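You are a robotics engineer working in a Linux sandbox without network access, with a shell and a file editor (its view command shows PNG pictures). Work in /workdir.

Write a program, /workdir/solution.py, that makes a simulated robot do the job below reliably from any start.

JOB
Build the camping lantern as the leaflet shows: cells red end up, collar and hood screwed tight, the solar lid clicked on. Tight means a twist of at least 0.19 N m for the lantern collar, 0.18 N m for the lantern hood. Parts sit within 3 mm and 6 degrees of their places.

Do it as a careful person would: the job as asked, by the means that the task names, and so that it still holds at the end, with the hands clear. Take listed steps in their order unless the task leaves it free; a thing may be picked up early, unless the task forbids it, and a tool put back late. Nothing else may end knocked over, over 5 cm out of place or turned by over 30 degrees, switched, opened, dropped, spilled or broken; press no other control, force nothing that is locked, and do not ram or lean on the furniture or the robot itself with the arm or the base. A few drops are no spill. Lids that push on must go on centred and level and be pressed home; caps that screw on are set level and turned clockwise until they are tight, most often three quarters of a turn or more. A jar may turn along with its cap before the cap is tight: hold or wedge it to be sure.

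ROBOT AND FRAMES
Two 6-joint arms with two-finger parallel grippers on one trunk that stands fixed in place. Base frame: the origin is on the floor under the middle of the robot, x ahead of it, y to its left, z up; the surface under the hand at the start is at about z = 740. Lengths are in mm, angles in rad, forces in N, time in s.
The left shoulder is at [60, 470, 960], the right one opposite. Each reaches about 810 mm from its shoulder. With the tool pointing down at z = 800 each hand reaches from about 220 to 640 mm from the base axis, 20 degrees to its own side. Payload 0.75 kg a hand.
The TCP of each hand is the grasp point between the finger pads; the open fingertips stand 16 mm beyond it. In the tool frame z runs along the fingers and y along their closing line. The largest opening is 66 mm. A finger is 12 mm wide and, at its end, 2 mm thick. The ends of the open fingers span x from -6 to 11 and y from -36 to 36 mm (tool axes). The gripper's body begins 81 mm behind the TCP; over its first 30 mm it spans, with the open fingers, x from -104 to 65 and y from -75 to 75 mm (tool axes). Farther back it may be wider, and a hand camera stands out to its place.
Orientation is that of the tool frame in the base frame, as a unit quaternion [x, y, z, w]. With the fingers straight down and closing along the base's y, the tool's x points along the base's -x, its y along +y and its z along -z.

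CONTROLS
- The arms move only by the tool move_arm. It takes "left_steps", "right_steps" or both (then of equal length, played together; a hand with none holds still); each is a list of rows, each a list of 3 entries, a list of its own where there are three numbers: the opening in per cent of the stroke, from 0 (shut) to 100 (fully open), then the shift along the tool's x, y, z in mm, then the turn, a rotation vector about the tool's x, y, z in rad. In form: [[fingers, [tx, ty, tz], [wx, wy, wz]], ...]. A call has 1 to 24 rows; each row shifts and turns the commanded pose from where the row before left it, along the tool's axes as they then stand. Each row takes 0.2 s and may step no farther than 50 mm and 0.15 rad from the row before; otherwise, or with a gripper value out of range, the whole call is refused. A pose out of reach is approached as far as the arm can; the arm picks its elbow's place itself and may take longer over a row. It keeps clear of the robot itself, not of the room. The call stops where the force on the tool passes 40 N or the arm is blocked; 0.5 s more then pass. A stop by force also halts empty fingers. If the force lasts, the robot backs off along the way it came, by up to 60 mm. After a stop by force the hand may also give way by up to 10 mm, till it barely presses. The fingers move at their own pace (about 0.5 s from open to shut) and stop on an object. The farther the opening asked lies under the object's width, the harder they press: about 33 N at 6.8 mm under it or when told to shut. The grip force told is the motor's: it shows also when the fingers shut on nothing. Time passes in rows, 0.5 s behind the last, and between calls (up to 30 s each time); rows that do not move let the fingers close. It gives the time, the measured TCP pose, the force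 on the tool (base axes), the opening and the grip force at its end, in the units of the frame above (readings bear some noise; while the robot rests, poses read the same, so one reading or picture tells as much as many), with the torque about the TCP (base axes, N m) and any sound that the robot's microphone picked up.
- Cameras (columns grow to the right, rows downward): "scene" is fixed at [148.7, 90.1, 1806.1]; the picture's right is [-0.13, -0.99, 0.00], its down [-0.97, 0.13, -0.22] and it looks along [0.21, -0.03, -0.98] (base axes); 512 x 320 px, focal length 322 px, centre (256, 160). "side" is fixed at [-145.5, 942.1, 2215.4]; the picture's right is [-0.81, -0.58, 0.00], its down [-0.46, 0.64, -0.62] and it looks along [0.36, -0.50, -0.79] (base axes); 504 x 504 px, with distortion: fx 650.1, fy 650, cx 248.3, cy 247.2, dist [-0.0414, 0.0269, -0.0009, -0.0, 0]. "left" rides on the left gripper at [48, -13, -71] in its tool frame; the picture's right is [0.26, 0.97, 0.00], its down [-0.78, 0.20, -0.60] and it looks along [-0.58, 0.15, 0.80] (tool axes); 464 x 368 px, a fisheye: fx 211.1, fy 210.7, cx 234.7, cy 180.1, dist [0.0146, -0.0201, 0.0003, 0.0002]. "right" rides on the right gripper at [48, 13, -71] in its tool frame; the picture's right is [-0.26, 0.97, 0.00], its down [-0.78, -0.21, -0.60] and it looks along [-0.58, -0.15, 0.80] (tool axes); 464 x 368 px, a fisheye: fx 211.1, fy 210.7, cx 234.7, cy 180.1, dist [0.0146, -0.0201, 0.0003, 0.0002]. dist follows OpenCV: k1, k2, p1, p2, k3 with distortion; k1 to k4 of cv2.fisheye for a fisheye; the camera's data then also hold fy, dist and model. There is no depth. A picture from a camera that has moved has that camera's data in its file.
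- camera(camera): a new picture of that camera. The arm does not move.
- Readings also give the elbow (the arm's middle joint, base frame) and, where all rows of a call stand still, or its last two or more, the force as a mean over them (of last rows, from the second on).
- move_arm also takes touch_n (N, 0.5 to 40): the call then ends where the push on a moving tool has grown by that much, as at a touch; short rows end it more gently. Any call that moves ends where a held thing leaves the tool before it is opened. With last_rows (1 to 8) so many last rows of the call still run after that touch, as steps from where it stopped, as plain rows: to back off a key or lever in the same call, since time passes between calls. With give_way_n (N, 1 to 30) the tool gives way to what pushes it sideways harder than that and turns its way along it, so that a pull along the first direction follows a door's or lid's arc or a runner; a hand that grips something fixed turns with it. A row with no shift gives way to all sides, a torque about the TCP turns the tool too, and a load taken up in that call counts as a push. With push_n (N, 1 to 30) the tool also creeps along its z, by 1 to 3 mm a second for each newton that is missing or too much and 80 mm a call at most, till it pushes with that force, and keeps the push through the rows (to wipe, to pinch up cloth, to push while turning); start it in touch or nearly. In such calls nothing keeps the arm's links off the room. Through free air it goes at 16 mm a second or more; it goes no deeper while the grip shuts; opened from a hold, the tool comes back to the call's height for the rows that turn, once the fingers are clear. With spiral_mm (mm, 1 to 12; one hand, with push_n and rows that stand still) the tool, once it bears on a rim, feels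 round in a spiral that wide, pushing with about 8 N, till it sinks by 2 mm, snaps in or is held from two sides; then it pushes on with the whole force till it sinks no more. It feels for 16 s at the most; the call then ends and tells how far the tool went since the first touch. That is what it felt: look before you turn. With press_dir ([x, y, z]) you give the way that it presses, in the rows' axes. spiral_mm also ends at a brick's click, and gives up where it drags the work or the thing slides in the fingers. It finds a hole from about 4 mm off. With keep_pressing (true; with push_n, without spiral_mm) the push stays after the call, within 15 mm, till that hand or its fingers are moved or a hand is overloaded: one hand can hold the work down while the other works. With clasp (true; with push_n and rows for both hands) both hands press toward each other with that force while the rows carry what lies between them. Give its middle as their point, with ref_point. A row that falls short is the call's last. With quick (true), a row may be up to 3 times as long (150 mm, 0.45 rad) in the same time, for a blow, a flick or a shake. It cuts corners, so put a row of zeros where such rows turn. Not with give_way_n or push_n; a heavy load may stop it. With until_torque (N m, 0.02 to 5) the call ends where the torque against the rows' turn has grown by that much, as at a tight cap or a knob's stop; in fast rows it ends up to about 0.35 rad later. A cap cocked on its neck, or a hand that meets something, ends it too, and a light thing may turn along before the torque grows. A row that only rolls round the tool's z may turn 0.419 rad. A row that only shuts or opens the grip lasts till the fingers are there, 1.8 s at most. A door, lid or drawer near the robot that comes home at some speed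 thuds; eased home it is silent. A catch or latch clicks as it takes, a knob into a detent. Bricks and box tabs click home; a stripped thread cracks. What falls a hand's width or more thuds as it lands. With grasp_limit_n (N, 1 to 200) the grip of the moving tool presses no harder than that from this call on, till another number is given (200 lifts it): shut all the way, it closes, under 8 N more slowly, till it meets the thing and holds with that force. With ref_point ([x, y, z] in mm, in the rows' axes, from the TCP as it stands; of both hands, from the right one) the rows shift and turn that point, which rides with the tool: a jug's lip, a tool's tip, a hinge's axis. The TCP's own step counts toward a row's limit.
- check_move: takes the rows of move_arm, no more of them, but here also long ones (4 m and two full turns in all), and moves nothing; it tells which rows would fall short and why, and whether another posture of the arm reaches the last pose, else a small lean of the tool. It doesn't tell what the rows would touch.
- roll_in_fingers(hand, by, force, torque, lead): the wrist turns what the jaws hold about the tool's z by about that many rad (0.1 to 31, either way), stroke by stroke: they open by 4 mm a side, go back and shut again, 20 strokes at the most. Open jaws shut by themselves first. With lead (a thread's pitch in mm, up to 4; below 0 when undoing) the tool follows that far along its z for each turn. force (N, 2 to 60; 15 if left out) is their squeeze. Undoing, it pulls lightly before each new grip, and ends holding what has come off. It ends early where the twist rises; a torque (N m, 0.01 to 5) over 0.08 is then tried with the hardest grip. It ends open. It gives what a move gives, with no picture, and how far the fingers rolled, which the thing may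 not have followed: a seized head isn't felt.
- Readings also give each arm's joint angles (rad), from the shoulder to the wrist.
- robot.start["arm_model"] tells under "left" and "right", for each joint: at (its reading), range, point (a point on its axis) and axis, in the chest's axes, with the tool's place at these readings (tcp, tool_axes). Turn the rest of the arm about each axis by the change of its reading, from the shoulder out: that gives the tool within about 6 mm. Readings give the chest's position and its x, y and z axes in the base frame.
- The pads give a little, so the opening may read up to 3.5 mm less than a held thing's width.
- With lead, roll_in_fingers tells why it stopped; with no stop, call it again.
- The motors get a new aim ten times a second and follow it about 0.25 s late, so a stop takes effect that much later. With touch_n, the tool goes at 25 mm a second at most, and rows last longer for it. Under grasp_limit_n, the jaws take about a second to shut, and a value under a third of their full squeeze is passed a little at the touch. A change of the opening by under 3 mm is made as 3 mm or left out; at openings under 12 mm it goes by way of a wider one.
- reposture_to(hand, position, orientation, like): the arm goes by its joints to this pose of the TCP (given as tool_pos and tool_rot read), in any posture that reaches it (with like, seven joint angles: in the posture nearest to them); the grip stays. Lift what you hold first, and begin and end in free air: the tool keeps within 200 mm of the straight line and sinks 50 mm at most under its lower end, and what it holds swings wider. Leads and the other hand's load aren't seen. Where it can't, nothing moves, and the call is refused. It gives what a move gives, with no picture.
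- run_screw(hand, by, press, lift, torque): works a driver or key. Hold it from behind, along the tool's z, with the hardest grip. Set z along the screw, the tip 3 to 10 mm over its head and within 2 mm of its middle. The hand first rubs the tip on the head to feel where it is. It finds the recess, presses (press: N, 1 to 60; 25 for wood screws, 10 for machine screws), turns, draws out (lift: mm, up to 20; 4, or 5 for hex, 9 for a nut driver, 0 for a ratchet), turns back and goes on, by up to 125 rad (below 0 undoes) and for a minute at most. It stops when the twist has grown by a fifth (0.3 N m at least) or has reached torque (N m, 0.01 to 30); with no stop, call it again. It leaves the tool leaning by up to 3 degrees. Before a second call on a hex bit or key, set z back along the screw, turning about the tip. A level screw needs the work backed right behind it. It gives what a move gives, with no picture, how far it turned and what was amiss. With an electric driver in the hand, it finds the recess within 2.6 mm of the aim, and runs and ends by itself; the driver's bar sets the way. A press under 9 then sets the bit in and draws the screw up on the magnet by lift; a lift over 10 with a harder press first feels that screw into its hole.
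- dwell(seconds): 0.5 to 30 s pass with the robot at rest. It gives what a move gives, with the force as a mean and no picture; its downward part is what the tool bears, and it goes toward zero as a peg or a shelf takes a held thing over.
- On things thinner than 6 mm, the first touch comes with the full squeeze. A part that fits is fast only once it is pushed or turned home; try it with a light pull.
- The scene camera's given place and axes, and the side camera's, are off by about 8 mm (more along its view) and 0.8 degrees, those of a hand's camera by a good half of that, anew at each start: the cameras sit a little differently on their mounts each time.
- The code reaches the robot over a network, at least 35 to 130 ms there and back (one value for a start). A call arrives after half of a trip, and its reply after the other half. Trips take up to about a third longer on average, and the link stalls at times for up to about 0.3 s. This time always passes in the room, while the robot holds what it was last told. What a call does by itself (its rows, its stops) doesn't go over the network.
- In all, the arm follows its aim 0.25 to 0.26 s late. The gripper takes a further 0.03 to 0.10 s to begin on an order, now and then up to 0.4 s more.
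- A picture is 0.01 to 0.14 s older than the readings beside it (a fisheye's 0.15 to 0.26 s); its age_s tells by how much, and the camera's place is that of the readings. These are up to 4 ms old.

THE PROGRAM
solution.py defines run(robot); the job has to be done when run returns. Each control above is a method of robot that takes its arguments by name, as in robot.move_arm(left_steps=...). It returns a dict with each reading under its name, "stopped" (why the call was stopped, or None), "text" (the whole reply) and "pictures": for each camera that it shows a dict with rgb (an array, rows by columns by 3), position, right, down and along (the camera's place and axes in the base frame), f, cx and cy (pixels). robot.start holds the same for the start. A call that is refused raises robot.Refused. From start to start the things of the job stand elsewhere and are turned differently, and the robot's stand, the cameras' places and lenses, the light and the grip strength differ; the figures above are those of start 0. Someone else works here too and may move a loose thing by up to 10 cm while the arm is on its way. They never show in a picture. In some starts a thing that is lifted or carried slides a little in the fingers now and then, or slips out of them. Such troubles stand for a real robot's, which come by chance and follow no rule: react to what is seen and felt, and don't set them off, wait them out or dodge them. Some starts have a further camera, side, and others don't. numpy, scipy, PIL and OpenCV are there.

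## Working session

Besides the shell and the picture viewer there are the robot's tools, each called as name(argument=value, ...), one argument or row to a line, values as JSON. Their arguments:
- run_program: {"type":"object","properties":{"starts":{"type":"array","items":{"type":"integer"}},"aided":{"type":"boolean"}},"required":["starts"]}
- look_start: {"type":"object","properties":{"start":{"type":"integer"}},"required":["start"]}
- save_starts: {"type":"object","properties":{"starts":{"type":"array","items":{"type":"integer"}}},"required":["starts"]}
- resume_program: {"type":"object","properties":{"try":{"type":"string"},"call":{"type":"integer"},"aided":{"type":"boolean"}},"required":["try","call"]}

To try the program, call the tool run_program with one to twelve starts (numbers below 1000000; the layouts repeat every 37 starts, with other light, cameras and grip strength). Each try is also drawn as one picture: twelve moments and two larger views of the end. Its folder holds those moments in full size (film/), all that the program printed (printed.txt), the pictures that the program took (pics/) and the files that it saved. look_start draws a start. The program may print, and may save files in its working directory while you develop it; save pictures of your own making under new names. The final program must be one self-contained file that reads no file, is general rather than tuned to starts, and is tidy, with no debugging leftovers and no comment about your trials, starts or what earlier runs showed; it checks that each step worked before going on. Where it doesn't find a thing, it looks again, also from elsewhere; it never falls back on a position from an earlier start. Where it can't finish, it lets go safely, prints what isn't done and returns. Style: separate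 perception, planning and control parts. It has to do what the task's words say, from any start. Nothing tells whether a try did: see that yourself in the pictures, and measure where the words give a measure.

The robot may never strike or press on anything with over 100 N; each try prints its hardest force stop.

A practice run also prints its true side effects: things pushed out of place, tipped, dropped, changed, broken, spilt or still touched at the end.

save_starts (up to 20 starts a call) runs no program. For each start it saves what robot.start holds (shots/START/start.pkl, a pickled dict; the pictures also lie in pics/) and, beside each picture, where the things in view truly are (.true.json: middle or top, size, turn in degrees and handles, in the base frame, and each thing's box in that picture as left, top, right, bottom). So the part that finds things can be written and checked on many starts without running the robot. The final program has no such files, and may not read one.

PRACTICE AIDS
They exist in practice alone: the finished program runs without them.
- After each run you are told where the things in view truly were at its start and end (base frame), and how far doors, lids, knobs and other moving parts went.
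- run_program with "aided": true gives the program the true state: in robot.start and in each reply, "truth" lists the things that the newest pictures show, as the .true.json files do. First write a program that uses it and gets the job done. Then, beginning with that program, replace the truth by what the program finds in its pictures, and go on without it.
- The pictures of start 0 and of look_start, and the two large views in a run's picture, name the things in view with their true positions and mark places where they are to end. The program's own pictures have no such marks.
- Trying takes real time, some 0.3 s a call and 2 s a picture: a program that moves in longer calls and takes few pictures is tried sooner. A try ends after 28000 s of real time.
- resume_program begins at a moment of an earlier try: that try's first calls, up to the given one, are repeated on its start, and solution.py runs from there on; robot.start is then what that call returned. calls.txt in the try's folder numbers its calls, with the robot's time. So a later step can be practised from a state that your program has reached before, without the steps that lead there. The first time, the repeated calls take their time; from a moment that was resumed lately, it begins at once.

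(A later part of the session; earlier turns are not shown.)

run_program(
  starts=[23,34,41,53,101,102,103,104,113,114,116,117],
  aided=true,
)

```text
start 23: the program ran to its end; ended at 1145 s after 945 calls; force stops 0; side effects: none; picture: runs/013_start23/film.png
truly, at the start (base frame, mm): lantern foot middle [417.0, 65.0, 760.0], turned 19.0 degrees; lantern cell middle [473.0, 384.0, 765.0], turned 49.0 degrees; lantern cell middle [483.0, 275.0, 769.0], turned -90.0 degrees; lantern cell middle [528.0, 155.0, 765.0], turned -104.0 degrees; lamp tower middle [545.0, 288.0, 760.0], turned -129.0 degrees; lantern globe middle [620.0, -8.0, 770.0], turned -85.0 degrees; mirror cone middle [665.0, 168.0, 749.0], turned 79.0 degrees; lantern collar middle [509.0, 33.0, 793.0], turned -166.0 degrees; lantern hood middle [589.0, -185.0, 749.0], turned -21.0 degrees; solar lid middle [453.0, -62.0, 745.0], turned 97.0 degrees; orange plug middle [601.0, 596.0, 746.0], turned -90.0 degrees
truly, at the end (base frame, mm): lantern foot middle [411.0, 120.0, 760.0], turned -6.0 degrees; lantern cell middle [422.0, 112.0, 769.0], turned 29.0 degrees; lantern cell middle [412.0, 134.0, 769.0], turned -164.0 degrees; lantern cell middle [398.0, 114.0, 769.0], turned 133.0 degrees; lamp tower middle [411.0, 120.0, 827.0], turned -62.0 degrees; lantern globe middle [411.0, 120.0, 831.0], turned -52.0 degrees; mirror cone middle [411.0, 120.0, 858.0], turned 130.0 degrees; lantern collar middle [411.0, 120.0, 823.0], turned -62.0 degrees; lantern hood middle [411.0, 120.0, 876.0], turned 133.0 degrees; solar lid middle [411.0, 120.0, 886.0], turned -173.0 degrees; green solar torch middle [440.0, -564.0, 764.0], turned -90.0 degrees; torch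 box lid flap middle [453.0, -687.0, 741.0], turned to -0.0 degrees (shut 90.0, open 0.0); orange plug middle [601.0, 596.0, 746.0], turned -90.0 degrees
truly, parts that move: torch box lid flap turns from 90 (shut) to 0 (open) degrees: -0 at the start, -0 to -0 on the way, -0 at the end; torch box lid turns from 90 (shut) to 0 (open) degrees: 0 at the start, 0 to 0 on the way, 0 at the end; torch box left lid wing turns from 90 (shut) to 0 (open) degrees: 0 at the start, 0 to 0 on the way, 0 at the end
The lantern is built: collar and hood felt tight, and the lid clicked.

start 34: the program ran to its end; ended at 1996 s after 1715 calls; force stops 0; side effects: none; picture: runs/013_start34/film.png
truly, at the start (base frame, mm): lantern foot middle [463.0, -149.0, 760.0], turned -80.0 degrees; lantern cell middle [478.0, 315.0, 765.0], turned -65.0 degrees; lantern cell middle [485.0, 98.0, 769.0], turned 18.0 degrees; lantern cell middle [599.0, -13.0, 765.0], turned -7.0 degrees; lamp tower middle [606.0, 145.0, 760.0], turned 87.0 degrees; lantern globe middle [420.0, -14.0, 770.0], turned -16.0 degrees; mirror cone middle [586.0, -119.0, 749.0], turned 107.0 degrees; lantern collar middle [603.0, 55.0, 793.0], turned 144.0 degrees; lantern hood middle [559.0, -247.0, 749.0], turned 16.0 degrees; solar lid middle [595.0, -376.0, 745.0], turned 137.0 degrees
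truly, at the end (base frame, mm): lantern foot middle [406.0, -122.0, 760.0], turned -109.0 degrees; lantern cell middle [396.0, -131.0, 769.0], turned -122.0 degrees; lantern cell middle [404.0, -108.0, 769.0], turned 38.0 degrees; lantern cell middle [420.0, -127.0, 769.0], turned -45.0 degrees; lamp tower middle [406.0, -121.0, 827.0], turned 13.0 degrees; lantern globe middle [406.0, -121.0, 831.0], turned -148.0 degrees; mirror cone middle [406.0, -122.0, 858.0], turned -31.0 degrees; lantern collar middle [406.0, -122.0, 823.0], turned -140.0 degrees; lantern hood middle [406.0, -122.0, 876.0], turned 101.0 degrees; solar lid middle [406.0, -122.0, 886.0], turned 133.0 degrees; green solar torch middle [440.0, -665.0, 764.0], turned -90.0 degrees; orange plug middle [601.0, 496.0, 746.0], turned -90.0 degrees
truly, parts that move: torch box lid flap turns from 90 (shut) to 0 (open) degrees: -0 at the start, -0 to -0 on the way, -0 at the end
The lantern is built: collar and hood felt tight, and the lid clicked.

start 41: the program ran to its end; ended at 1100 s after 908 calls; force stops 0; side effects: none; picture: runs/013_start41/film.png
truly, at the start (base frame, mm): lantern foot middle [410.0, -19.0, 760.0], turned 145.0 degrees; lantern cell middle [497.0, 214.0, 765.0], turned -114.0 degrees; lantern cell middle [499.0, 16.0, 765.0], turned 90.0 degrees; lantern cell middle [512.0, -18.0, 765.0], turned 100.0 degrees; lamp tower middle [335.0, 196.0, 760.0], turned -58.0 degrees; lantern globe middle [409.0, -137.0, 770.0], turned 67.0 degrees; mirror cone middle [489.0, -358.0, 749.0], turned -125.0 degrees; lantern collar middle [502.0, -184.0, 793.0], turned 7.0 degrees; lantern hood middle [593.0, -195.0, 749.0], turned 43.0 degrees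; solar lid middle [371.0, -306.0, 745.0], turned -163.0 degrees
truly, at the end (base frame, mm): lantern foot middle [339.0, -3.0, 760.0], turned 100.0 degrees; lantern cell middle [347.0, -13.0, 769.0], turned -132.0 degrees; lantern cell middle [343.0, 10.0, 769.0], turned 20.0 degrees; lantern cell middle [324.0, -5.0, 769.0], turned 65.0 degrees; lamp tower middle [339.0, -3.0, 827.0], turned -5.0 degrees; lantern globe middle [339.0, -3.0, 831.0], turned -35.0 degrees; mirror cone middle [339.0, -4.0, 858.0], turned 158.0 degrees; lantern collar middle [339.0, -3.0, 823.0], turned -178.0 degrees; lantern hood middle [339.0, -3.0, 876.0], turned 158.0 degrees; solar lid middle [339.0, -3.0, 886.0], turned 128.0 degrees; orange plug middle [551.0, 446.0, 746.0], turned -90.0 degrees; green solar torch middle [390.0, -715.0, 764.0], turned -90.0 degrees
The lantern is built: collar and hood felt tight, and the lid clicked.

start 53: the program ran to its end; ended at 1083 s after 858 calls; force stops 0; side effects: none; picture: runs/013_start53/film.png
truly, at the start (base frame, mm): lantern foot middle [645.0, -200.0, 760.0], turned 39.0 degrees; lantern cell middle [477.0, 372.0, 765.0], turned 122.0 degrees; lantern cell middle [445.0, 413.0, 765.0], turned -62.0 degrees; lantern cell middle [532.0, 106.0, 765.0], turned 42.0 degrees; lamp tower middle [443.0, 245.0, 760.0], turned -25.0 degrees; lantern globe middle [475.0, -104.0, 770.0], turned 24.0 degrees; mirror cone middle [482.0, -261.0, 749.0], turned 175.0 degrees; lantern collar middle [417.0, 104.0, 793.0], turned -77.0 degrees; lantern hood middle [304.0, -38.0, 749.0], turned -51.0 degrees; solar lid middle [374.0, -177.0, 745.0], turned -76.0 degrees
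truly, at the end (base frame, mm): lantern foot middle [308.0, 73.0, 760.0], turned 21.0 degrees; lantern cell middle [303.0, 86.0, 769.0], turned 64.0 degrees; lantern cell middle [300.0, 62.0, 769.0], turned 178.0 degrees; lantern cell middle [322.0, 70.0, 769.0], turned 74.0 degrees; lamp tower middle [309.0, 73.0, 827.0], turned 54.0 degrees; lantern globe middle [309.0, 73.0, 831.0], turned 100.0 degrees; mirror cone middle [309.0, 73.0, 858.0], turned -89.0 degrees; lantern collar middle [308.0, 73.0, 823.0], turned 30.0 degrees; lantern hood middle [308.0, 73.0, 876.0], turned 113.0 degrees; solar lid middle [308.0, 73.0, 886.0], turned 30.0 degrees; green solar torch middle [340.0, -565.0, 764.0], turned -90.0 degrees; orange plug middle [501.0, 596.0, 746.0], turned -90.0 degrees; torch box lid flap middle [353.0, -687.0, 741.0], turned to -0.0 degrees (shut 90.0, open 0.0)
truly, parts that move: torch box lid flap turns from 90 (shut) to 0 (open) degrees: -0 at the start, -0 to -0 on the way, -0 at the end; torch box right lid wing turns from 90 (shut) to 0 (open) degrees: 0 at the start, 0 to 0 on the way, 0 at the end; torch box lid turns from 90 (shut) to 0 (open) degrees: 0 at the start, 0 to 0 on the way, 0 at the end
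The lantern is built: collar and hood felt tight, and the lid clicked.

start 101: the program ran to its end; ended at 1124 s after 967 calls; force stops 0; side effects: none; picture: runs/013_start101/film.png
truly, at the start (base frame, mm): lantern foot middle [311.0, -111.0, 760.0], turned -145.0 degrees; lantern cell middle [486.0, 277.0, 765.0], turned 51.0 degrees; lantern cell middle [517.0, 204.0, 765.0], turned 16.0 degrees; lantern cell middle [587.0, 114.0, 765.0], turned 53.0 degrees; lamp tower middle [432.0, 228.0, 760.0], turned 90.0 degrees; lantern globe middle [529.0, 52.0, 770.0], turned 80.0 degrees; mirror cone middle [356.0, 9.0, 749.0], turned 85.0 degrees; lantern collar middle [420.0, 128.0, 793.0], turned 153.0 degrees; lantern hood middle [514.0, -80.0, 749.0], turned 120.0 degrees; solar lid middle [349.0, -234.0, 745.0], turned -140.0 degrees; lantern leaflet middle [724.0, 50.0, 873.0], turned -86.0 degrees
truly, at the end (base frame, mm): lantern foot middle [308.0, 260.0, 760.0], turned -81.0 degrees; lantern cell middle [299.0, 271.0, 769.0], turned 20.0 degrees; lantern cell middle [322.0, 262.0, 769.0], turned 58.0 degrees; lantern cell middle [303.0, 247.0, 769.0], turned -9.0 degrees; lamp tower middle [308.0, 260.0, 827.0], turned 150.0 degrees; lantern globe middle [308.0, 260.0, 831.0], turned 163.0 degrees; mirror cone middle [308.0, 260.0, 858.0], turned 179.0 degrees; lantern collar middle [308.0, 260.0, 823.0], turned -71.0 degrees; lantern hood middle [308.0, 260.0, 876.0], turned -146.0 degrees; solar lid middle [308.0, 260.0, 886.0], turned -17.0 degrees; green solar torch middle [340.0, -565.0, 764.0], turned -90.0 degrees; orange plug middle [501.0, 596.0, 746.0], turned -90.0 degrees; torch box lid flap middle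 [353.0, -687.0, 741.0], turned to -0.0 degrees (shut 90.0, open 0.0)
truly, parts that move: torch box lid flap turns from 90 (shut) to 0 (open) degrees: -0 at the start, -0 to -0 on the way, -0 at the end; torch box right lid wing turns from 90 (shut) to 0 (open) degrees: 0 at the start, 0 to 0 on the way, 0 at the end; torch box lid turns from 90 (shut) to 0 (open) degrees: 0 at the start, 0 to 0 on the way, 0 at the end; torch box left lid wing turns from 90 (shut) to 0 (open) degrees: 0 at the start, 0 to 0 on the way, 0 at the end
The lantern is built: collar and hood felt tight, and the lid clicked.

start 102: the program ran to its end; ended at 1018 s after 856 calls; force stops 0; side effects: none; picture: runs/013_start102/film.png
truly, at the start (base frame, mm): lantern foot middle [436.0, -83.0, 760.0], turned -168.0 degrees; lantern cell middle [290.0, 416.0, 765.0], turned 126.0 degrees; lantern cell middle [292.0, 228.0, 765.0], turned -36.0 degrees; lantern cell middle [383.0, 280.0, 769.0], turned -90.0 degrees; lamp tower middle [345.0, 206.0, 760.0], turned -129.0 degrees; lantern globe middle [563.0, 88.0, 770.0], turned 89.0 degrees; mirror cone middle [442.0, 45.0, 749.0], turned -96.0 degrees; lantern collar middle [489.0, 269.0, 793.0], turned 50.0 degrees; lantern hood middle [644.0, -219.0, 749.0], turned 154.0 degrees; solar lid middle [396.0, -218.0, 745.0], turned 91.0 degrees; lantern leaflet middle [716.0, 70.0, 873.0], turned -89.0 degrees
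truly, at the end (base frame, mm): lantern foot middle [301.0, 24.0, 760.0], turned 140.0 degrees; lantern cell middle [296.0, 37.0, 769.0], turned 73.0 degrees; lantern cell middle [314.0, 22.0, 769.0], turned 0.0 degrees; lantern cell middle [292.0, 14.0, 769.0], turned 171.0 degrees; lamp tower middle [300.0, 24.0, 827.0], turned -77.0 degrees; lantern globe middle [301.0, 24.0, 831.0], turned 138.0 degrees; mirror cone middle [301.0, 24.0, 858.0], turned -33.0 degrees; lantern collar middle [301.0, 24.0, 823.0], turned 131.0 degrees; lantern hood middle [301.0, 24.0, 876.0], turned -96.0 degrees; solar lid middle [301.0, 24.0, 886.0], turned 17.0 degrees; green solar torch middle [340.0, -514.0, 764.0], turned -90.0 degrees; torch box lid flap middle [353.0, -637.0, 741.0], turned to -0.0 degrees (shut 90.0, open 0.0); orange plug middle [500.0, 646.0, 746.0], turned -90.0 degrees; torch box lid middle [353.0, -744.0, 741.0], turned to 0.0 degrees (shut 90.0, open 0.0); torch box left lid wing middle [227.0, -740.0, 741.0], turned to 0.0 degrees (shut 90.0, open 0.0)
truly, parts that move: torch box lid flap turns from 90 (shut) to 0 (open) degrees: -0 at the start, -0 to -0 on the way, -0 at the end; torch box left lid wing turns from 90 (shut) to 0 (open) degrees: 0 at the start, 0 to 0 on the way, 0 at the end; torch box lid turns from 90 (shut) to 0 (open) degrees: 0 at the start, 0 to 0 on the way, 0 at the end; torch box right lid wing turns from 90 (shut) to 0 (open) degrees: 0 at the start, 0 to 0 on the way, 0 at the end
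The lantern is built: collar and hood felt tight, and the lid clicked.

start 103: the program ran to its end; ended at 1161 s after 935 calls; force stops 0; side effects: none; picture: runs/013_start103/film.png
truly, at the start (base frame, mm): lantern foot middle [444.0, 30.0, 760.0], turned -85.0 degrees; lantern cell middle [407.0, 388.0, 765.0], turned -128.0 degrees; lantern cell middle [383.0, 275.0, 769.0], turned -90.0 degrees; lantern cell middle [311.0, 165.0, 765.0], turned 153.0 degrees; lamp tower middle [511.0, 54.0, 760.0], turned 149.0 degrees; lantern globe middle [416.0, -171.0, 770.0], turned 90.0 degrees; mirror cone middle [569.0, -218.0, 749.0], turned 179.0 degrees; lantern collar middle [334.0, -5.0, 793.0], turned 21.0 degrees; lantern hood middle [313.0, 88.0, 749.0], turned 120.0 degrees; solar lid middle [336.0, -260.0, 745.0], turned -123.0 degrees; lantern leaflet middle [733.0, 12.0, 873.0], turned -92.0 degrees
truly, at the end (base frame, mm): lantern foot middle [408.0, 131.0, 760.0], turned 9.0 degrees; lantern cell middle [397.0, 123.0, 769.0], turned 103.0 degrees; lantern cell middle [421.0, 127.0, 769.0], turned -79.0 degrees; lantern cell middle [406.0, 145.0, 769.0], turned 117.0 degrees; lamp tower middle [408.0, 131.0, 827.0], turned -108.0 degrees; lantern globe middle [408.0, 131.0, 831.0], turned -174.0 degrees; mirror cone middle [408.0, 131.0, 858.0], turned -86.0 degrees; lantern collar middle [408.0, 131.0, 823.0], turned 144.0 degrees; lantern hood middle [408.0, 131.0, 876.0], turned -83.0 degrees; solar lid middle [408.0, 131.0, 886.0], turned -5.0 degrees; green solar torch middle [340.0, -564.0, 764.0], turned -90.0 degrees; orange plug middle [501.0, 596.0, 746.0], turned -90.0 degrees; torch box lid flap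 middle [353.0, -687.0, 741.0], turned to -0.0 degrees (shut 90.0, open 0.0)
truly, parts that move: torch box lid flap turns from 90 (shut) to 0 (open) degrees: -0 at the start, -0 to -0 on the way, -0 at the end; torch box right lid wing turns from 90 (shut) to 0 (open) degrees: 0 at the start, 0 to 0 on the way, 0 at the end; torch box lid turns from 90 (shut) to 0 (open) degrees: 0 at the start, 0 to 0 on the way, 0 at the end; torch box left lid wing turns from 90 (shut) to 0 (open) degrees: 0 at the start, 0 to 0 on the way, 0 at the end
The lantern is built: collar and hood felt tight, and the lid clicked.

start 104: the program ran to its end; ended at 995 s after 794 calls; force stops 0; side effects: none; picture: runs/013_start104/film.png
truly, at the start (base frame, mm): lantern foot middle [458.0, 62.0, 760.0], turned 43.0 degrees; lantern cell middle [414.0, 306.0, 765.0], turned -109.0 degrees; lantern cell middle [383.0, 175.0, 769.0], turned -90.0 degrees; lantern cell middle [393.0, -38.0, 765.0], turned -66.0 degrees; lamp tower middle [384.0, 49.0, 760.0], turned -155.0 degrees; lantern globe middle [454.0, -300.0, 770.0], turned -65.0 degrees; mirror cone middle [575.0, -260.0, 749.0], turned 90.0 degrees; lantern collar middle [477.0, -60.0, 793.0], turned -104.0 degrees; lantern hood middle [422.0, -206.0, 749.0], turned 120.0 degrees; solar lid middle [327.0, -206.0, 745.0], turned -114.0 degrees; lantern leaflet middle [730.0, -40.0, 873.0], turned -90.0 degrees
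truly, at the end (base frame, mm): lantern foot middle [302.0, -12.0, 760.0], turned 30.0 degrees; lantern cell middle [295.0, -1.0, 769.0], turned -139.0 degrees; lantern cell middle [295.0, -25.0, 769.0], turned -168.0 degrees; lantern cell middle [316.0, -12.0, 769.0], turned -122.0 degrees; lamp tower middle [302.0, -12.0, 827.0], turned -75.0 degrees; lantern globe middle [303.0, -12.0, 831.0], turned -154.0 degrees; mirror cone middle [303.0, -12.0, 858.0], turned -31.0 degrees; lantern collar middle [302.0, -12.0, 823.0], turned 35.0 degrees; lantern hood middle [302.0, -12.0, 876.0], turned -148.0 degrees; solar lid middle [302.0, -12.0, 886.0], turned 163.0 degrees; orange plug middle [501.0, 496.0, 746.0], turned -90.0 degrees; green solar torch middle [340.0, -665.0, 764.0], turned -90.0 degrees
truly, parts that move: torch box lid flap turns from 90 (shut) to 0 (open) degrees: -0 at the start, -0 to -0 on the way, -0 at the end
The lantern is built: collar and hood felt tight, and the lid clicked.

start 113: the program ran to its end; ended at 1278 s after 1067 calls; force stops 0; side effects: none; picture: runs/013_start113/film.png
truly, at the start (base frame, mm): lantern foot middle [443.0, 63.0, 760.0], turned 91.0 degrees; lantern cell middle [477.0, 418.0, 765.0], turned 123.0 degrees; lantern cell middle [492.0, 346.0, 765.0], turned -106.0 degrees; lantern cell middle [569.0, -88.0, 765.0], turned -139.0 degrees; lamp tower middle [484.0, 173.0, 760.0], turned 118.0 degrees; lantern globe middle [383.0, -116.0, 770.0], turned -179.0 degrees; mirror cone middle [648.0, -260.0, 749.0], turned -50.0 degrees; lantern collar middle [595.0, 91.0, 793.0], turned -128.0 degrees; lantern hood middle [494.0, -15.0, 749.0], turned 87.0 degrees; solar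 lid middle [368.0, -209.0, 745.0], turned -84.0 degrees
truly, at the end (base frame, mm): lantern foot middle [357.0, 71.0, 760.0], turned 53.0 degrees; lantern cell middle [355.0, 58.0, 769.0], turned 28.0 degrees; lantern cell middle [345.0, 80.0, 769.0], turned -124.0 degrees; lantern cell middle [369.0, 76.0, 769.0], turned 104.0 degrees; lamp tower middle [357.0, 71.0, 827.0], turned 154.0 degrees; lantern globe middle [357.0, 71.0, 831.0], turned -127.0 degrees; mirror cone middle [357.0, 71.0, 858.0], turned 42.0 degrees; lantern collar middle [357.0, 71.0, 823.0], turned -27.0 degrees; lantern hood middle [357.0, 71.0, 876.0], turned 125.0 degrees; solar lid middle [357.0, 71.0, 886.0], turned -16.0 degrees; green solar torch middle [390.0, -615.0, 764.0], turned -90.0 degrees; orange plug middle [551.0, 546.0, 746.0], turned -90.0 degrees; torch box lid flap middle [403.0, -737.0, 741.0], turned to -0.0 degrees (shut 90.0, open 0.0)
truly, parts that move: torch box lid flap turns from 90 (shut) to 0 (open) degrees: -0 at the start, -0 to -0 on the way, -0 at the end; torch box left lid wing turns from 90 (shut) to 0 (open) degrees: 0 at the start, 0 to 0 on the way, 0 at the end
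The lantern is built: collar and hood felt tight, and the lid clicked.

start 114: the program ran to its end; ended at 786 s after 613 calls; force stops 0; side effects: none; picture: runs/013_start114/film.png
truly, at the start (base frame, mm): lantern foot middle [500.0, 390.0, 760.0], turned -3.0 degrees; lantern cell middle [360.0, 183.0, 765.0], turned -157.0 degrees; lantern cell middle [436.0, 181.0, 765.0], turned 168.0 degrees; lantern cell middle [496.0, 114.0, 765.0], turned 160.0 degrees; lamp tower middle [438.0, 137.0, 760.0], turned -141.0 degrees; lantern globe middle [461.0, 21.0, 770.0], turned -76.0 degrees; mirror cone middle [553.0, -108.0, 749.0], turned 72.0 degrees; lantern collar middle [517.0, 180.0, 793.0], turned -148.0 degrees; lantern hood middle [497.0, -267.0, 749.0], turned 168.0 degrees; solar lid middle [613.0, 51.0, 745.0], turned 166.0 degrees; orange plug middle [551.0, 596.0, 746.0], turned -90.0 degrees
truly, at the end (base frame, mm): lantern foot middle [359.0, 77.0, 760.0], turned -45.0 degrees; lantern cell middle [364.0, 63.0, 769.0], turned 171.0 degrees; lantern cell middle [346.0, 81.0, 769.0], turned -125.0 degrees; lantern cell middle [369.0, 87.0, 769.0], turned 55.0 degrees; lamp tower middle [359.0, 78.0, 827.0], turned -42.0 degrees; lantern globe middle [360.0, 76.0, 831.0], turned 15.0 degrees; mirror cone middle [359.0, 77.0, 858.0], turned -167.0 degrees; lantern collar middle [359.0, 77.0, 823.0], turned -28.0 degrees; lantern hood middle [500.0, -254.0, 749.0], turned 153.0 degrees; solar lid middle [613.0, 51.0, 745.0], turned 166.0 degrees; green solar torch middle [390.0, -565.0, 764.0], turned -90.0 degrees; torch box lid flap middle [403.0, -687.0, 741.0], turned to -0.0 degrees (shut 90.0, open 0.0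); orange plug middle [551.0, 596.0, 746.0], turned -90.0 degrees
truly, parts that move: torch box lid flap turns from 90 (shut) to 0 (open) degrees: -0 at the start, -0 to -0 on the way, -0 at the end; torch box lid turns from 90 (shut) to 0 (open) degrees: 0 at the start, 0 to 0 on the way, 0 at the end
Stopped, as the right arm doesn't reach [ 499. -268.  838.]. Not done: hood, lid.

start 116: the program ran to its end; ended at 941 s after 772 calls; force stops 0; side effects: none; picture: runs/013_start116/film.png
truly, at the start (base frame, mm): lantern foot middle [382.0, -12.0, 760.0], turned 3.0 degrees; lantern cell middle [294.0, 346.0, 765.0], turned -26.0 degrees; lantern cell middle [440.0, 277.0, 765.0], turned -97.0 degrees; lantern cell middle [535.0, 164.0, 765.0], turned 128.0 degrees; lamp tower middle [464.0, 162.0, 760.0], turned -134.0 degrees; lantern globe middle [496.0, -42.0, 770.0], turned -25.0 degrees; mirror cone middle [386.0, -93.0, 749.0], turned 98.0 degrees; lantern collar middle [508.0, 295.0, 793.0], turned -63.0 degrees; lantern hood middle [401.0, -205.0, 749.0], turned -10.0 degrees; solar lid middle [503.0, -149.0, 745.0], turned -91.0 degrees; lantern leaflet middle [720.0, -20.0, 873.0], turned -93.0 degrees
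truly, at the end (base frame, mm): lantern foot middle [298.0, -24.0, 760.0], turned -30.0 degrees; lantern cell middle [284.0, -24.0, 769.0], turned 1.0 degrees; lantern cell middle [305.0, -12.0, 769.0], turned 167.0 degrees; lantern cell middle [305.0, -36.0, 769.0], turned 101.0 degrees; lamp tower middle [298.0, -24.0, 827.0], turned -70.0 degrees; lantern globe middle [299.0, -24.0, 831.0], turned -132.0 degrees; mirror cone middle [299.0, -24.0, 858.0], turned 37.0 degrees; lantern collar middle [298.0, -24.0, 823.0], turned 23.0 degrees; lantern hood middle [298.0, -24.0, 876.0], turned 101.0 degrees; solar lid middle [298.0, -24.0, 886.0], turned -165.0 degrees; green solar torch middle [340.0, -565.0, 764.0], turned -90.0 degrees; orange plug middle [501.0, 596.0, 746.0], turned -90.0 degrees; torch box lid flap middle [353.0, -687.0, 741.0], turned to -0.0 degrees (shut 90.0, open 0.0)
truly, parts that move: torch box lid flap turns from 90 (shut) to 0 (open) degrees: -0 at the start, -0 to -0 on the way, -0 at the end; torch box right lid wing turns from 90 (shut) to 0 (open) degrees: 0 at the start, 0 to 0 on the way, 0 at the end; torch box lid turns from 90 (shut) to 0 (open) degrees: 0 at the start, 0 to 0 on the way, 0 at the end; torch box left lid wing turns from 90 (shut) to 0 (open) degrees: 0 at the start, 0 to 0 on the way, 0 at the end
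The lantern is built: collar and hood felt tight, and the lid clicked.

start 117: the program ran to its end; ended at 816 s after 636 calls; force stops 0; side effects: none; picture: runs/013_start117/film.png
truly, at the start (base frame, mm): lantern foot middle [497.0, 117.0, 760.0], turned 102.0 degrees; lantern cell middle [619.0, 351.0, 765.0], turned 109.0 degrees; lantern cell middle [383.0, 251.0, 765.0], turned -10.0 degrees; lantern cell middle [335.0, 342.0, 765.0], turned 22.0 degrees; lamp tower middle [467.0, 393.0, 760.0], turned -55.0 degrees; lantern globe middle [584.0, 47.0, 770.0], turned 53.0 degrees; mirror cone middle [565.0, -137.0, 749.0], turned 173.0 degrees; lantern collar middle [354.0, 171.0, 793.0], turned 105.0 degrees; lantern hood middle [448.0, -34.0, 749.0], turned 82.0 degrees; solar lid middle [478.0, -160.0, 745.0], turned -150.0 degrees
truly, at the end (base frame, mm): lantern foot middle [344.0, 1.0, 760.0], turned 129.0 degrees; lantern cell middle [333.0, -8.0, 769.0], turned -19.0 degrees; lantern cell middle [357.0, -4.0, 769.0], turned 5.0 degrees; lantern cell middle [341.0, 15.0, 769.0], turned -20.0 degrees; lamp tower middle [344.0, 2.0, 827.0], turned 11.0 degrees; lantern globe middle [485.0, 95.0, 770.0], turned 35.0 degrees; mirror cone middle [565.0, -137.0, 749.0], turned 173.0 degrees; lantern collar middle [344.0, 1.0, 823.0], turned -121.0 degrees; lantern hood middle [448.0, -34.0, 749.0], turned 82.0 degrees; solar lid middle [478.0, -160.0, 745.0], turned -150.0 degrees; green solar torch middle [390.0, -565.0, 764.0], turned -90.0 degrees; torch box lid flap middle [403.0, -687.0, 741.0], turned to -0.0 degrees (shut 90.0, open 0.0); orange plug middle [551.0, 596.0, 746.0], turned -90.0 degrees
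truly, parts that move: torch box lid flap turns from 90 (shut) to 0 (open) degrees: -0 at the start, -0 to -0 on the way, -0 at the end; torch box lid turns from 90 (shut) to 0 (open) degrees: 0 at the start, 0 to 0 on the way, 0 at the end
Stopped, as the globe isn't where it was. Not done: globe, cone, hood, lid.
```

```bash
cd /workdir && ls && wc -l src/*.py && ls runs 2>/dev/null | tail -20
```

```text
dev
pics
runs
shots
solution.py
src
start0
tools
  166 src/a_geometry.py
  240 src/b_shapes.py
  250 src/c_vision.py
  324 src/d_scene.py
  235 src/e_planning.py
  200 src/f_control.py
  390 src/g_job.py
 1805 total
012_start26
012_start28
012_start31
012_start34
012_start4
012_start49
012_start61
012_start70
013_start101
013_start102
013_start103
013_start104
013_start113
013_start114
013_start116
013_start117
013_start23
013_start34
013_start41
013_start53
```

```bash
cd /workdir && cat src/g_job.py
```

```text
from f_control import *  # build:drop

# ======================================================================================
# The job
# ======================================================================================

# Poses of the left hand, mirrored for the right: x, y, z, facing and lean in degrees.
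PARKED = (300, 420, 1020, 0, 0)
OVER_MAT = (330, 100, 920, -90, -10)
SURVEY = ((330, 0, 1000, 0, 15), (330, 200, 1000, 0, 15), (330, 400, 1000, 0, 15), (430, 400, 950, 0, 20),
          (270, 420, 900, -80, 20), (260, 220, 900, -30, 30), (290, 60, 900, 30, 30), (410, 0, 900, 70, -30),
          (260, -30, 900, -40, 0), (420, -80, 900, -50, 30), (430, 160, 900, -170, 20), (420, 200, 900, -180, -20),
          (430, 150, 950, 0, 15))
SEARCH = ((330, 0, 1000, 0, 10), (330, 200, 1000, 0, 0), (330, 400, 1000, 0, 0), (430, 400, 960, 0, 20),
          (430, 220, 960, 0, 20), (430, 60, 960, -15, 20))
ORDER = ("foot", "cell", "cell", "cell", "collar", "tower", "globe", "cone", "hood", "lid")
CAPS = ("collar", "hood")
ATTEMPTS = 8


def standard_pose(arm, entry):
    x, y, z, facing, lean = entry
    sign = 1 if arm.side == "left" else -1
    return tool_pose((x, y * sign, z), facing * sign * DEG, lean * DEG)


class Builder:
    """Carries out the leaflet's steps. Each raises a Setback where it doesn't work, and can then be begun anew."""

    def __init__(self, robot):
        self.arms = [Arm(robot, side) for side in SIDES]
        self.models = [arm.model for arm in self.arms]
        self.scene = self.site = None
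        self.done = 0
        self.twists = []

    # ---- getting about

    def use(self, model):
        """The arm of a model, with the other one out of its way."""
        for arm in self.arms:
            if arm.model is model:
                self.arm = arm
            else:
                self.park(arm)
        return self.arm

    def park(self, arm):
        if norm(arm.pose.p - standard_pose(arm, PARKED).p) > 60:
            self.travel(arm, standard_pose(arm, PARKED))

    def travel(self, arm, goal):
        """Goes up, across and down: a part is carried low, and an empty hand goes over everything."""
        start, level = arm.pose, TABLE + 150
        if self.scene:
            lowest = Obstacles(self.scene, self.scene.everything).crossing(start, goal, arm.gap, arm.held)
            level = lowest if arm.held or norm((goal.p - start.p)[:2]) < 60 else max(lowest, level)
        corners = [pose.at_level(level) for pose in (start, goal) if level > pose.p[2] + 2]
        arm.move(*(within_reach(arm.model, pose) for pose in (*corners, goal)))

    def look(self, arm):
        view = arm.look()
        self.scene.update(view)
        return view

    # ---- finding things

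    def survey(self):
        """Looks the table over with both hands, and calibrates them on what they see."""
        views = []
        for model in self.models:
            arm = self.use(model)
            arm.move(standard_pose(arm, OVER_MAT))
            fingers = []
            for opening in (26, 40, 53, FULL_OPENING):
                arm.grip(opening)
                fingers.append(arm.look())
            if not fit_mount(model, fingers):
                raise Setback("the fingers don't show clearly")
            for entry in SURVEY:
                arm.move(standard_pose(arm, entry), stride=30)
                views.append(arm.look())
        things = calibrate(self.models, [seen for view in views for seen in standing_parts(view, MARKS, UNCALIBRATED)])
        if things is None:
            raise Setback("too few parts are in sight")
        self.scene = Scene(views, things)
        for kind in filter(self.scene.missing, MARKS):
            self.scene.discover(views, kind)
        note("things", *[f"{t.kind}{t.pose.p.round()}" for t in self.scene.things])  # build:note

    def look_round(self):
        """Views from above, the nearest first. A hand that holds a part does all the looking."""
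        arms = [self.arm] if self.arm.held else sorted(self.arms, key=lambda arm: arm is not self.arm)
        for arm in arms:
            poses = [standard_pose(arm, entry) for entry in SEARCH]
            while poses:
                poses.sort(key=lambda pose: -norm(pose.p - arm.pose.p))
                self.travel(self.use(arm.model), poses.pop())
                yield self.look(arm)

    def find(self, kind):
        """The loose parts of a kind. Looks round first if one has just gone from its place, or none is known."""
        scene, views = self.scene, []
        if scene.lost or not scene.loose(kind):
            wanted = scene.lost | {kind}
            for view in self.look_round():
                views.append(view)
                wanted |= scene.lost
                for missing in filter(scene.missing, wanted):
                    scene.discover(views, missing)
                if not any(map(scene.missing, wanted)):
                    break
            note("FOUND", wanted, len(views), *[f"{t.kind}{t.pose.p.round()}" for t in scene.things])  # build:note
            scene.lost.clear()
        if not scene.loose(kind):
            raise Setback(f"no {kind} is in sight")
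        return scene.loose(kind)

    def locate_lantern(self, view):
        lantern = self.scene.lantern
        if not (lantern.locate(view) or lantern.seek(view)):
            found = any(lantern.seek(view) for view in self.look_round())
            raise Setback("the lantern has been moved" if found else "the lantern isn't in sight")

    # ---- taking and setting down

    def close_on(self, arm, thing, pose):
        """Goes down round a part from above it, and grips it."""
        arm.opening = opening_for(thing)
        arm.settle(pose.at_level(thing.shoulder + FINGERTIP + 8), 1.2)
        if arm.lower(pose, 7) > 5:
            raise Setback(f"the fingers met something beside the {thing.kind}")
        arm.settle(pose)
        arm.grip(0)
        note("gap", thing.kind, arm.gap, arm.pose.inv()(pose.p))  # build:note
        if not arm.grips(thing):
            raise Setback(f"the fingers missed the {thing.kind}")
        held = thing.within(arm.pose.inv())
        arm.held = Thing(thing.kind, held.pose.shifted(-held.middle * (0, 1, 0)))

    def take(self, thing, grasp):
        arm = self.use(grasp.model)
        note("TAKE", thing.kind, arm.side, thing.pose.p, thing.pose.axis, grasp.facing / DEG, grasp.lean / DEG, grasp.cost)  # build:note
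        arm.opening = FULL_OPENING
        self.travel(arm, grasp.pose(thing).at_level(hover_height(thing)))
        if not self.scene.locate(self.look(arm), thing):
            raise Setback(f"the {thing.kind} isn't where it was")
        self.close_on(arm, thing, grasp.pose(thing))
        self.scene.things.remove(thing)
        arm.rise(arm.pose.p[2] + 22)
        self.check_held(arm, arm.look())
        return arm

    def check_held(self, arm, view):
        """Makes sure that the part is still held, and notes where it has slid to."""
        if not arm.grips(arm.held):
            raise Setback(f"the {arm.held.kind} slipped out")
        locate_held(view)

    def let_go(self, arm, *beside):
        """Opens the fingers a little and goes straight up. Gives the part where it was left."""
        thing = arm.held.within(arm.pose)
        arm.release(min(thing.shape.width + 10, FULL_OPENING))
        arm.rise(hover_height(thing, *beside))
        return thing

    def set_down(self, arm, places):
        """Stands the held part on the first of the places that the hand gets to, or else lays it there."""
        held = arm.held
        pose = next(placings(arm.model, held, arm.pose, places, Obstacles(self.scene, self.scene.everything)), None)
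        if pose is None:
            raise Setback(f"there is no place for the {held.kind}")
        end = pose @ held.pose
        note("SET", held.kind, end.p, end.axis, pose.axis)  # build:note
        self.travel(arm, pose.shifted(UP * 15))
        self.check_held(arm, self.look(arm))
        slid = pose @ held.pose
        pose = Pose(end.p, rot(swing(slid.axis, end.axis)) @ slid.R) @ held.pose.inv()
        arm.lower(pose.shifted(-UP * 2), 3)
        note("rest", arm.pose.p - pose.p, arm.force)  # build:note
        thing = self.let_go(arm)
        self.scene.add(Thing(held.kind, Pose(thing.pose.at_level(end.p[2]).p, end.R)))

    def pass_on(self, arm, takers):
        self.set_down(arm, relay_places(self.scene, arm.held.within(arm.pose), arm.model, takers, arm.slant))

    def fetch(self, kind):
        """Gets a part into a hand that reaches the site, from straight above, by way of the table if need be."""
        site = self.scene.lantern.pose.p if self.scene.lantern else self.site
        builders = [model for model in self.models if can_build(model, site, kind)]
        if not builders:
            raise Setback("the lantern is out of reach")
        for _ in range(6):
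            if not self.arm.held:
                options = [(thing, choose_grasp(self.scene, self.models, builders, thing)) for thing in self.find(kind)]
                thing, grasp = min(options, key=lambda option: option[1].cost if option[1] else np.inf)
                if grasp is None:
                    raise Setback(f"no hand gets at the {kind}")
                self.take(thing, grasp)
            arm = self.arm
            if arm.model in builders and arm.slant < 3.5 * DEG:
                return arm
            self.pass_on(arm, builders)
        raise Setback(f"the {kind} doesn't come within reach")

    def place_foot(self):
        if not self.arm.held:
            self.site = choose_site(self.scene, self.models, self.find("foot")[0])
        arm = self.fetch("foot")
        self.set_down(arm, [self.site])
        foot = self.scene.loose("foot")[0]
        if not self.scene.locate(self.look(arm), foot):
            raise Setback("the foot doesn't stand where it was set")
        self.scene.things.remove(foot)
        self.scene.lantern, self.done = Lantern(foot.pose), 1

    # ---- putting parts on the lantern

    def insert(self, arm, at, facing):
        """Lowers the held part onto its place on the lantern, feeling for the way. Gives the tool's pose there."""
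        lantern, held = self.scene.lantern, arm.held

        def pose_at(offset, height):
            upright = (tool_pose((0, 0, 0), facing) @ held.pose).levelled()
            return Pose(lantern.pose(at) + (*offset, height), upright.R) @ held.pose.inv()

        def underside():
            return arm.pose(held.pose.p) - lantern.pose(at)

        aside = heading(facing)[:2] * (45 if held.shape.radius > 20 else 25 if held.kind == "tower" else 0)
        self.travel(arm, pose_at(aside, lantern.height + 20))
        view = self.look(arm)
        self.check_held(arm, view)
        self.locate_lantern(view)
        arm.settle(pose_at((0, 0), lantern.height + 18), 1.5)
        search, level, goal = Search(), MOUTH[held.kind], LODGED[held.kind]
        if arm.lower(pose_at((0, 0), level + 3)) > 2.5:
            self.check_held(arm, arm.look())
        for peck in range(20):
            offset = search.best()
            arm.settle(pose_at(offset, level + 2.5), 0.6)
            if arm.lower(pose_at(offset, level - 5), 2.5) < 2.5 or arm.force[2] < 4:
                arm.lower(pose_at(offset, goal - 3), 4)
            if not arm.grips(held) or underside()[2] > goal + 2.8 and peck % 3 == 0:
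                self.check_held(arm, arm.look())
            *stop, level = underside()
            note("PECK", held.kind, offset, underside(), arm.force)  # build:note
            if level < goal + 2.8:
                return pose_at(offset, level)
            search.missed(stop)
        raise Setback(f"the {held.kind} doesn't go on")

    def put(self, kind):
        """Puts a part on the lantern. A cap also gets its first turns, and the lid a first push."""
        lantern, arm = self.scene.lantern, self.fetch(kind)
        at, facing = np.zeros(3), outward(arm.model, lantern.pose.p)
        if kind == "cell":
            at = CELL_HOLES[len(lantern.parts) - 1]
            facing += wrap(bearing(lantern.pose.R @ at) - facing, np.pi)
        else:
            facing += STROKE / 2 if kind in CAPS else 100 * DEG * (1 if arm.side == "left" else -1)
        arm.clicked, self.twists = False, []
        pose = self.insert(arm, at, facing)
        if kind in CAPS:
            arm.screw(pose, self.twists)
        if kind == "lid":
            arm.press(pose, 18)
        turn = (lantern.pose.inv() @ arm.pose @ arm.held.pose).levelled().R
        lantern.parts.append(Thing(kind, Pose(at + UP * SEAT[kind], turn)))
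        self.let_go(arm, *lantern.things)

    def inspect(self, arm, facing):
        """Looks at the newest part from above. Gives its height, and the tool's pose for gripping it."""
        lantern, grasp = self.scene.lantern, Grasp(arm.model, facing, 0)
        kind, doubt = lantern.parts[-1].kind, lantern.parts[-1].shape.depth_doubt
        arm.opening = FULL_OPENING
        for extra in (0, 30):
            self.travel(arm, grasp.pose(lantern.things[-1]).at_level(hover_height(*lantern.things) + extra))
            view = self.look(arm)
            self.locate_lantern(view)
            height = lantern.measure_top(view)
            if height > SEAT[kind] - doubt:
                return height, grasp.pose(lantern.things[-1])
        self.scene.lost.add(lantern.parts.pop().kind)
        raise Setback(f"the {kind} isn't on the lantern")

    def take_back(self, arm, pose, reason):
        """Lifts the newest part off again, to begin anew with it."""
        lantern = self.scene.lantern
        self.close_on(arm, lantern.things[-1], pose)
        lantern.parts.pop()
        raise Setback(f"the {arm.held.kind} {reason}")

    def tighten(self, arm, kind):
        """Screws the newest part down stroke by stroke, with a fresh look and grip for each."""
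        lantern, tight = self.scene.lantern, False
        for _ in range(9):
            height, pose = self.inspect(arm, outward(arm.model, lantern.pose.p) + STROKE / 2 * (not tight))
            if tight and height > SEAT[kind] + 4:
                raise Setback(f"the {kind} binds before it is down")
            if tight:
                return
            self.close_on(arm, lantern.things[-1], pose)
            tight = arm.screw(pose, self.twists)
            lantern.pose = Pose(self.let_go(arm).pose.at_level(TABLE).p, lantern.pose.R)
        raise Setback(f"the {kind} doesn't get tight")

    def press_lid(self, arm, pose):
        """Pushes the lid home with the tips of the shut fingers."""
        lid = self.scene.lantern.things[-1]
        pose = pose.at_level(lid.shoulder + FINGERTIP)
        arm.grip(0)
        arm.settle(pose.shifted(UP * 6))
        arm.lower(pose.shifted(-UP * 4), 3)
        arm.press(pose, 30)
        arm.rise(hover_height(lid))

    def secure(self, kind):
        """Sees to it that the newest part is down in its place, and tight or clicked on where it has to be."""
        arm = self.arm
        if kind in CAPS:
            self.tighten(arm, kind)
        else:
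            height, pose = self.inspect(arm, bearing(-arm.pose.R[:, 0]))
            if height > LODGED[kind] + SHAPES[kind].depth_doubt:
                self.take_back(arm, pose, "isn't down")
            if kind == "lid" and not arm.clicked:
                self.press_lid(arm, pose)
            if kind == "lid" and not arm.clicked:
                raise Setback("the lid doesn't click")
        top = self.scene.lantern.parts[-1]
        top.pose = top.pose.at_level(SEAT[kind])
        self.done += 1

    # ---- the whole job, and its setbacks

    def step(self):
        if not self.scene:
            self.survey()
        elif not self.scene.lantern:
            self.place_foot()
        elif len(self.scene.lantern.parts) > self.done:
            self.secure(ORDER[self.done])
        else:
            self.put(ORDER[self.done])

    def recover(self):
        """Gets the working hand clear, keeping hold of a loose part."""
        arm = self.arm
        if arm.held and not (arm.grips(arm.held) and self.scene.missing(arm.held.kind)):
            self.scene.lost.add(arm.held.kind)
            arm.held = None
        if not arm.held:
            arm.release(min(arm.gap + 8, FULL_OPENING))
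        arm.rise(min(arm.pose.p[2] + 30, max(arm.pose.p[2], TABLE + 200)))

    def build(self):
        """Goes through the steps. Gives the setback that ended the job early, if any."""
        setbacks = []
        while self.done < len(ORDER):
            try:
                self.step()
            except Setback as setback:
                note("SETBACK", setback)  # build:note
                setbacks.append(self.done)
                with suppress(Setback):
                    self.recover()
                if setbacks.count(self.done) >= ATTEMPTS:
                    return setback
        return None

    def withdraw(self):
        """Sets down what is still held, and takes the hands away."""
        arm = self.arm
        if arm.held:
            with suppress(Setback):
                self.pass_on(arm, [arm.model])
        with suppress(Setback):
            self.park(arm)


def run(robot):
    builder = Builder(robot)
    setback = builder.build()
    builder.withdraw()
    if setback:
        print(f"Stopped, as {setback}. Not done: {', '.join(ORDER[builder.done:])}.")
    else:
        print("The lantern is built: collar and hood felt tight, and the lid clicked.")
```

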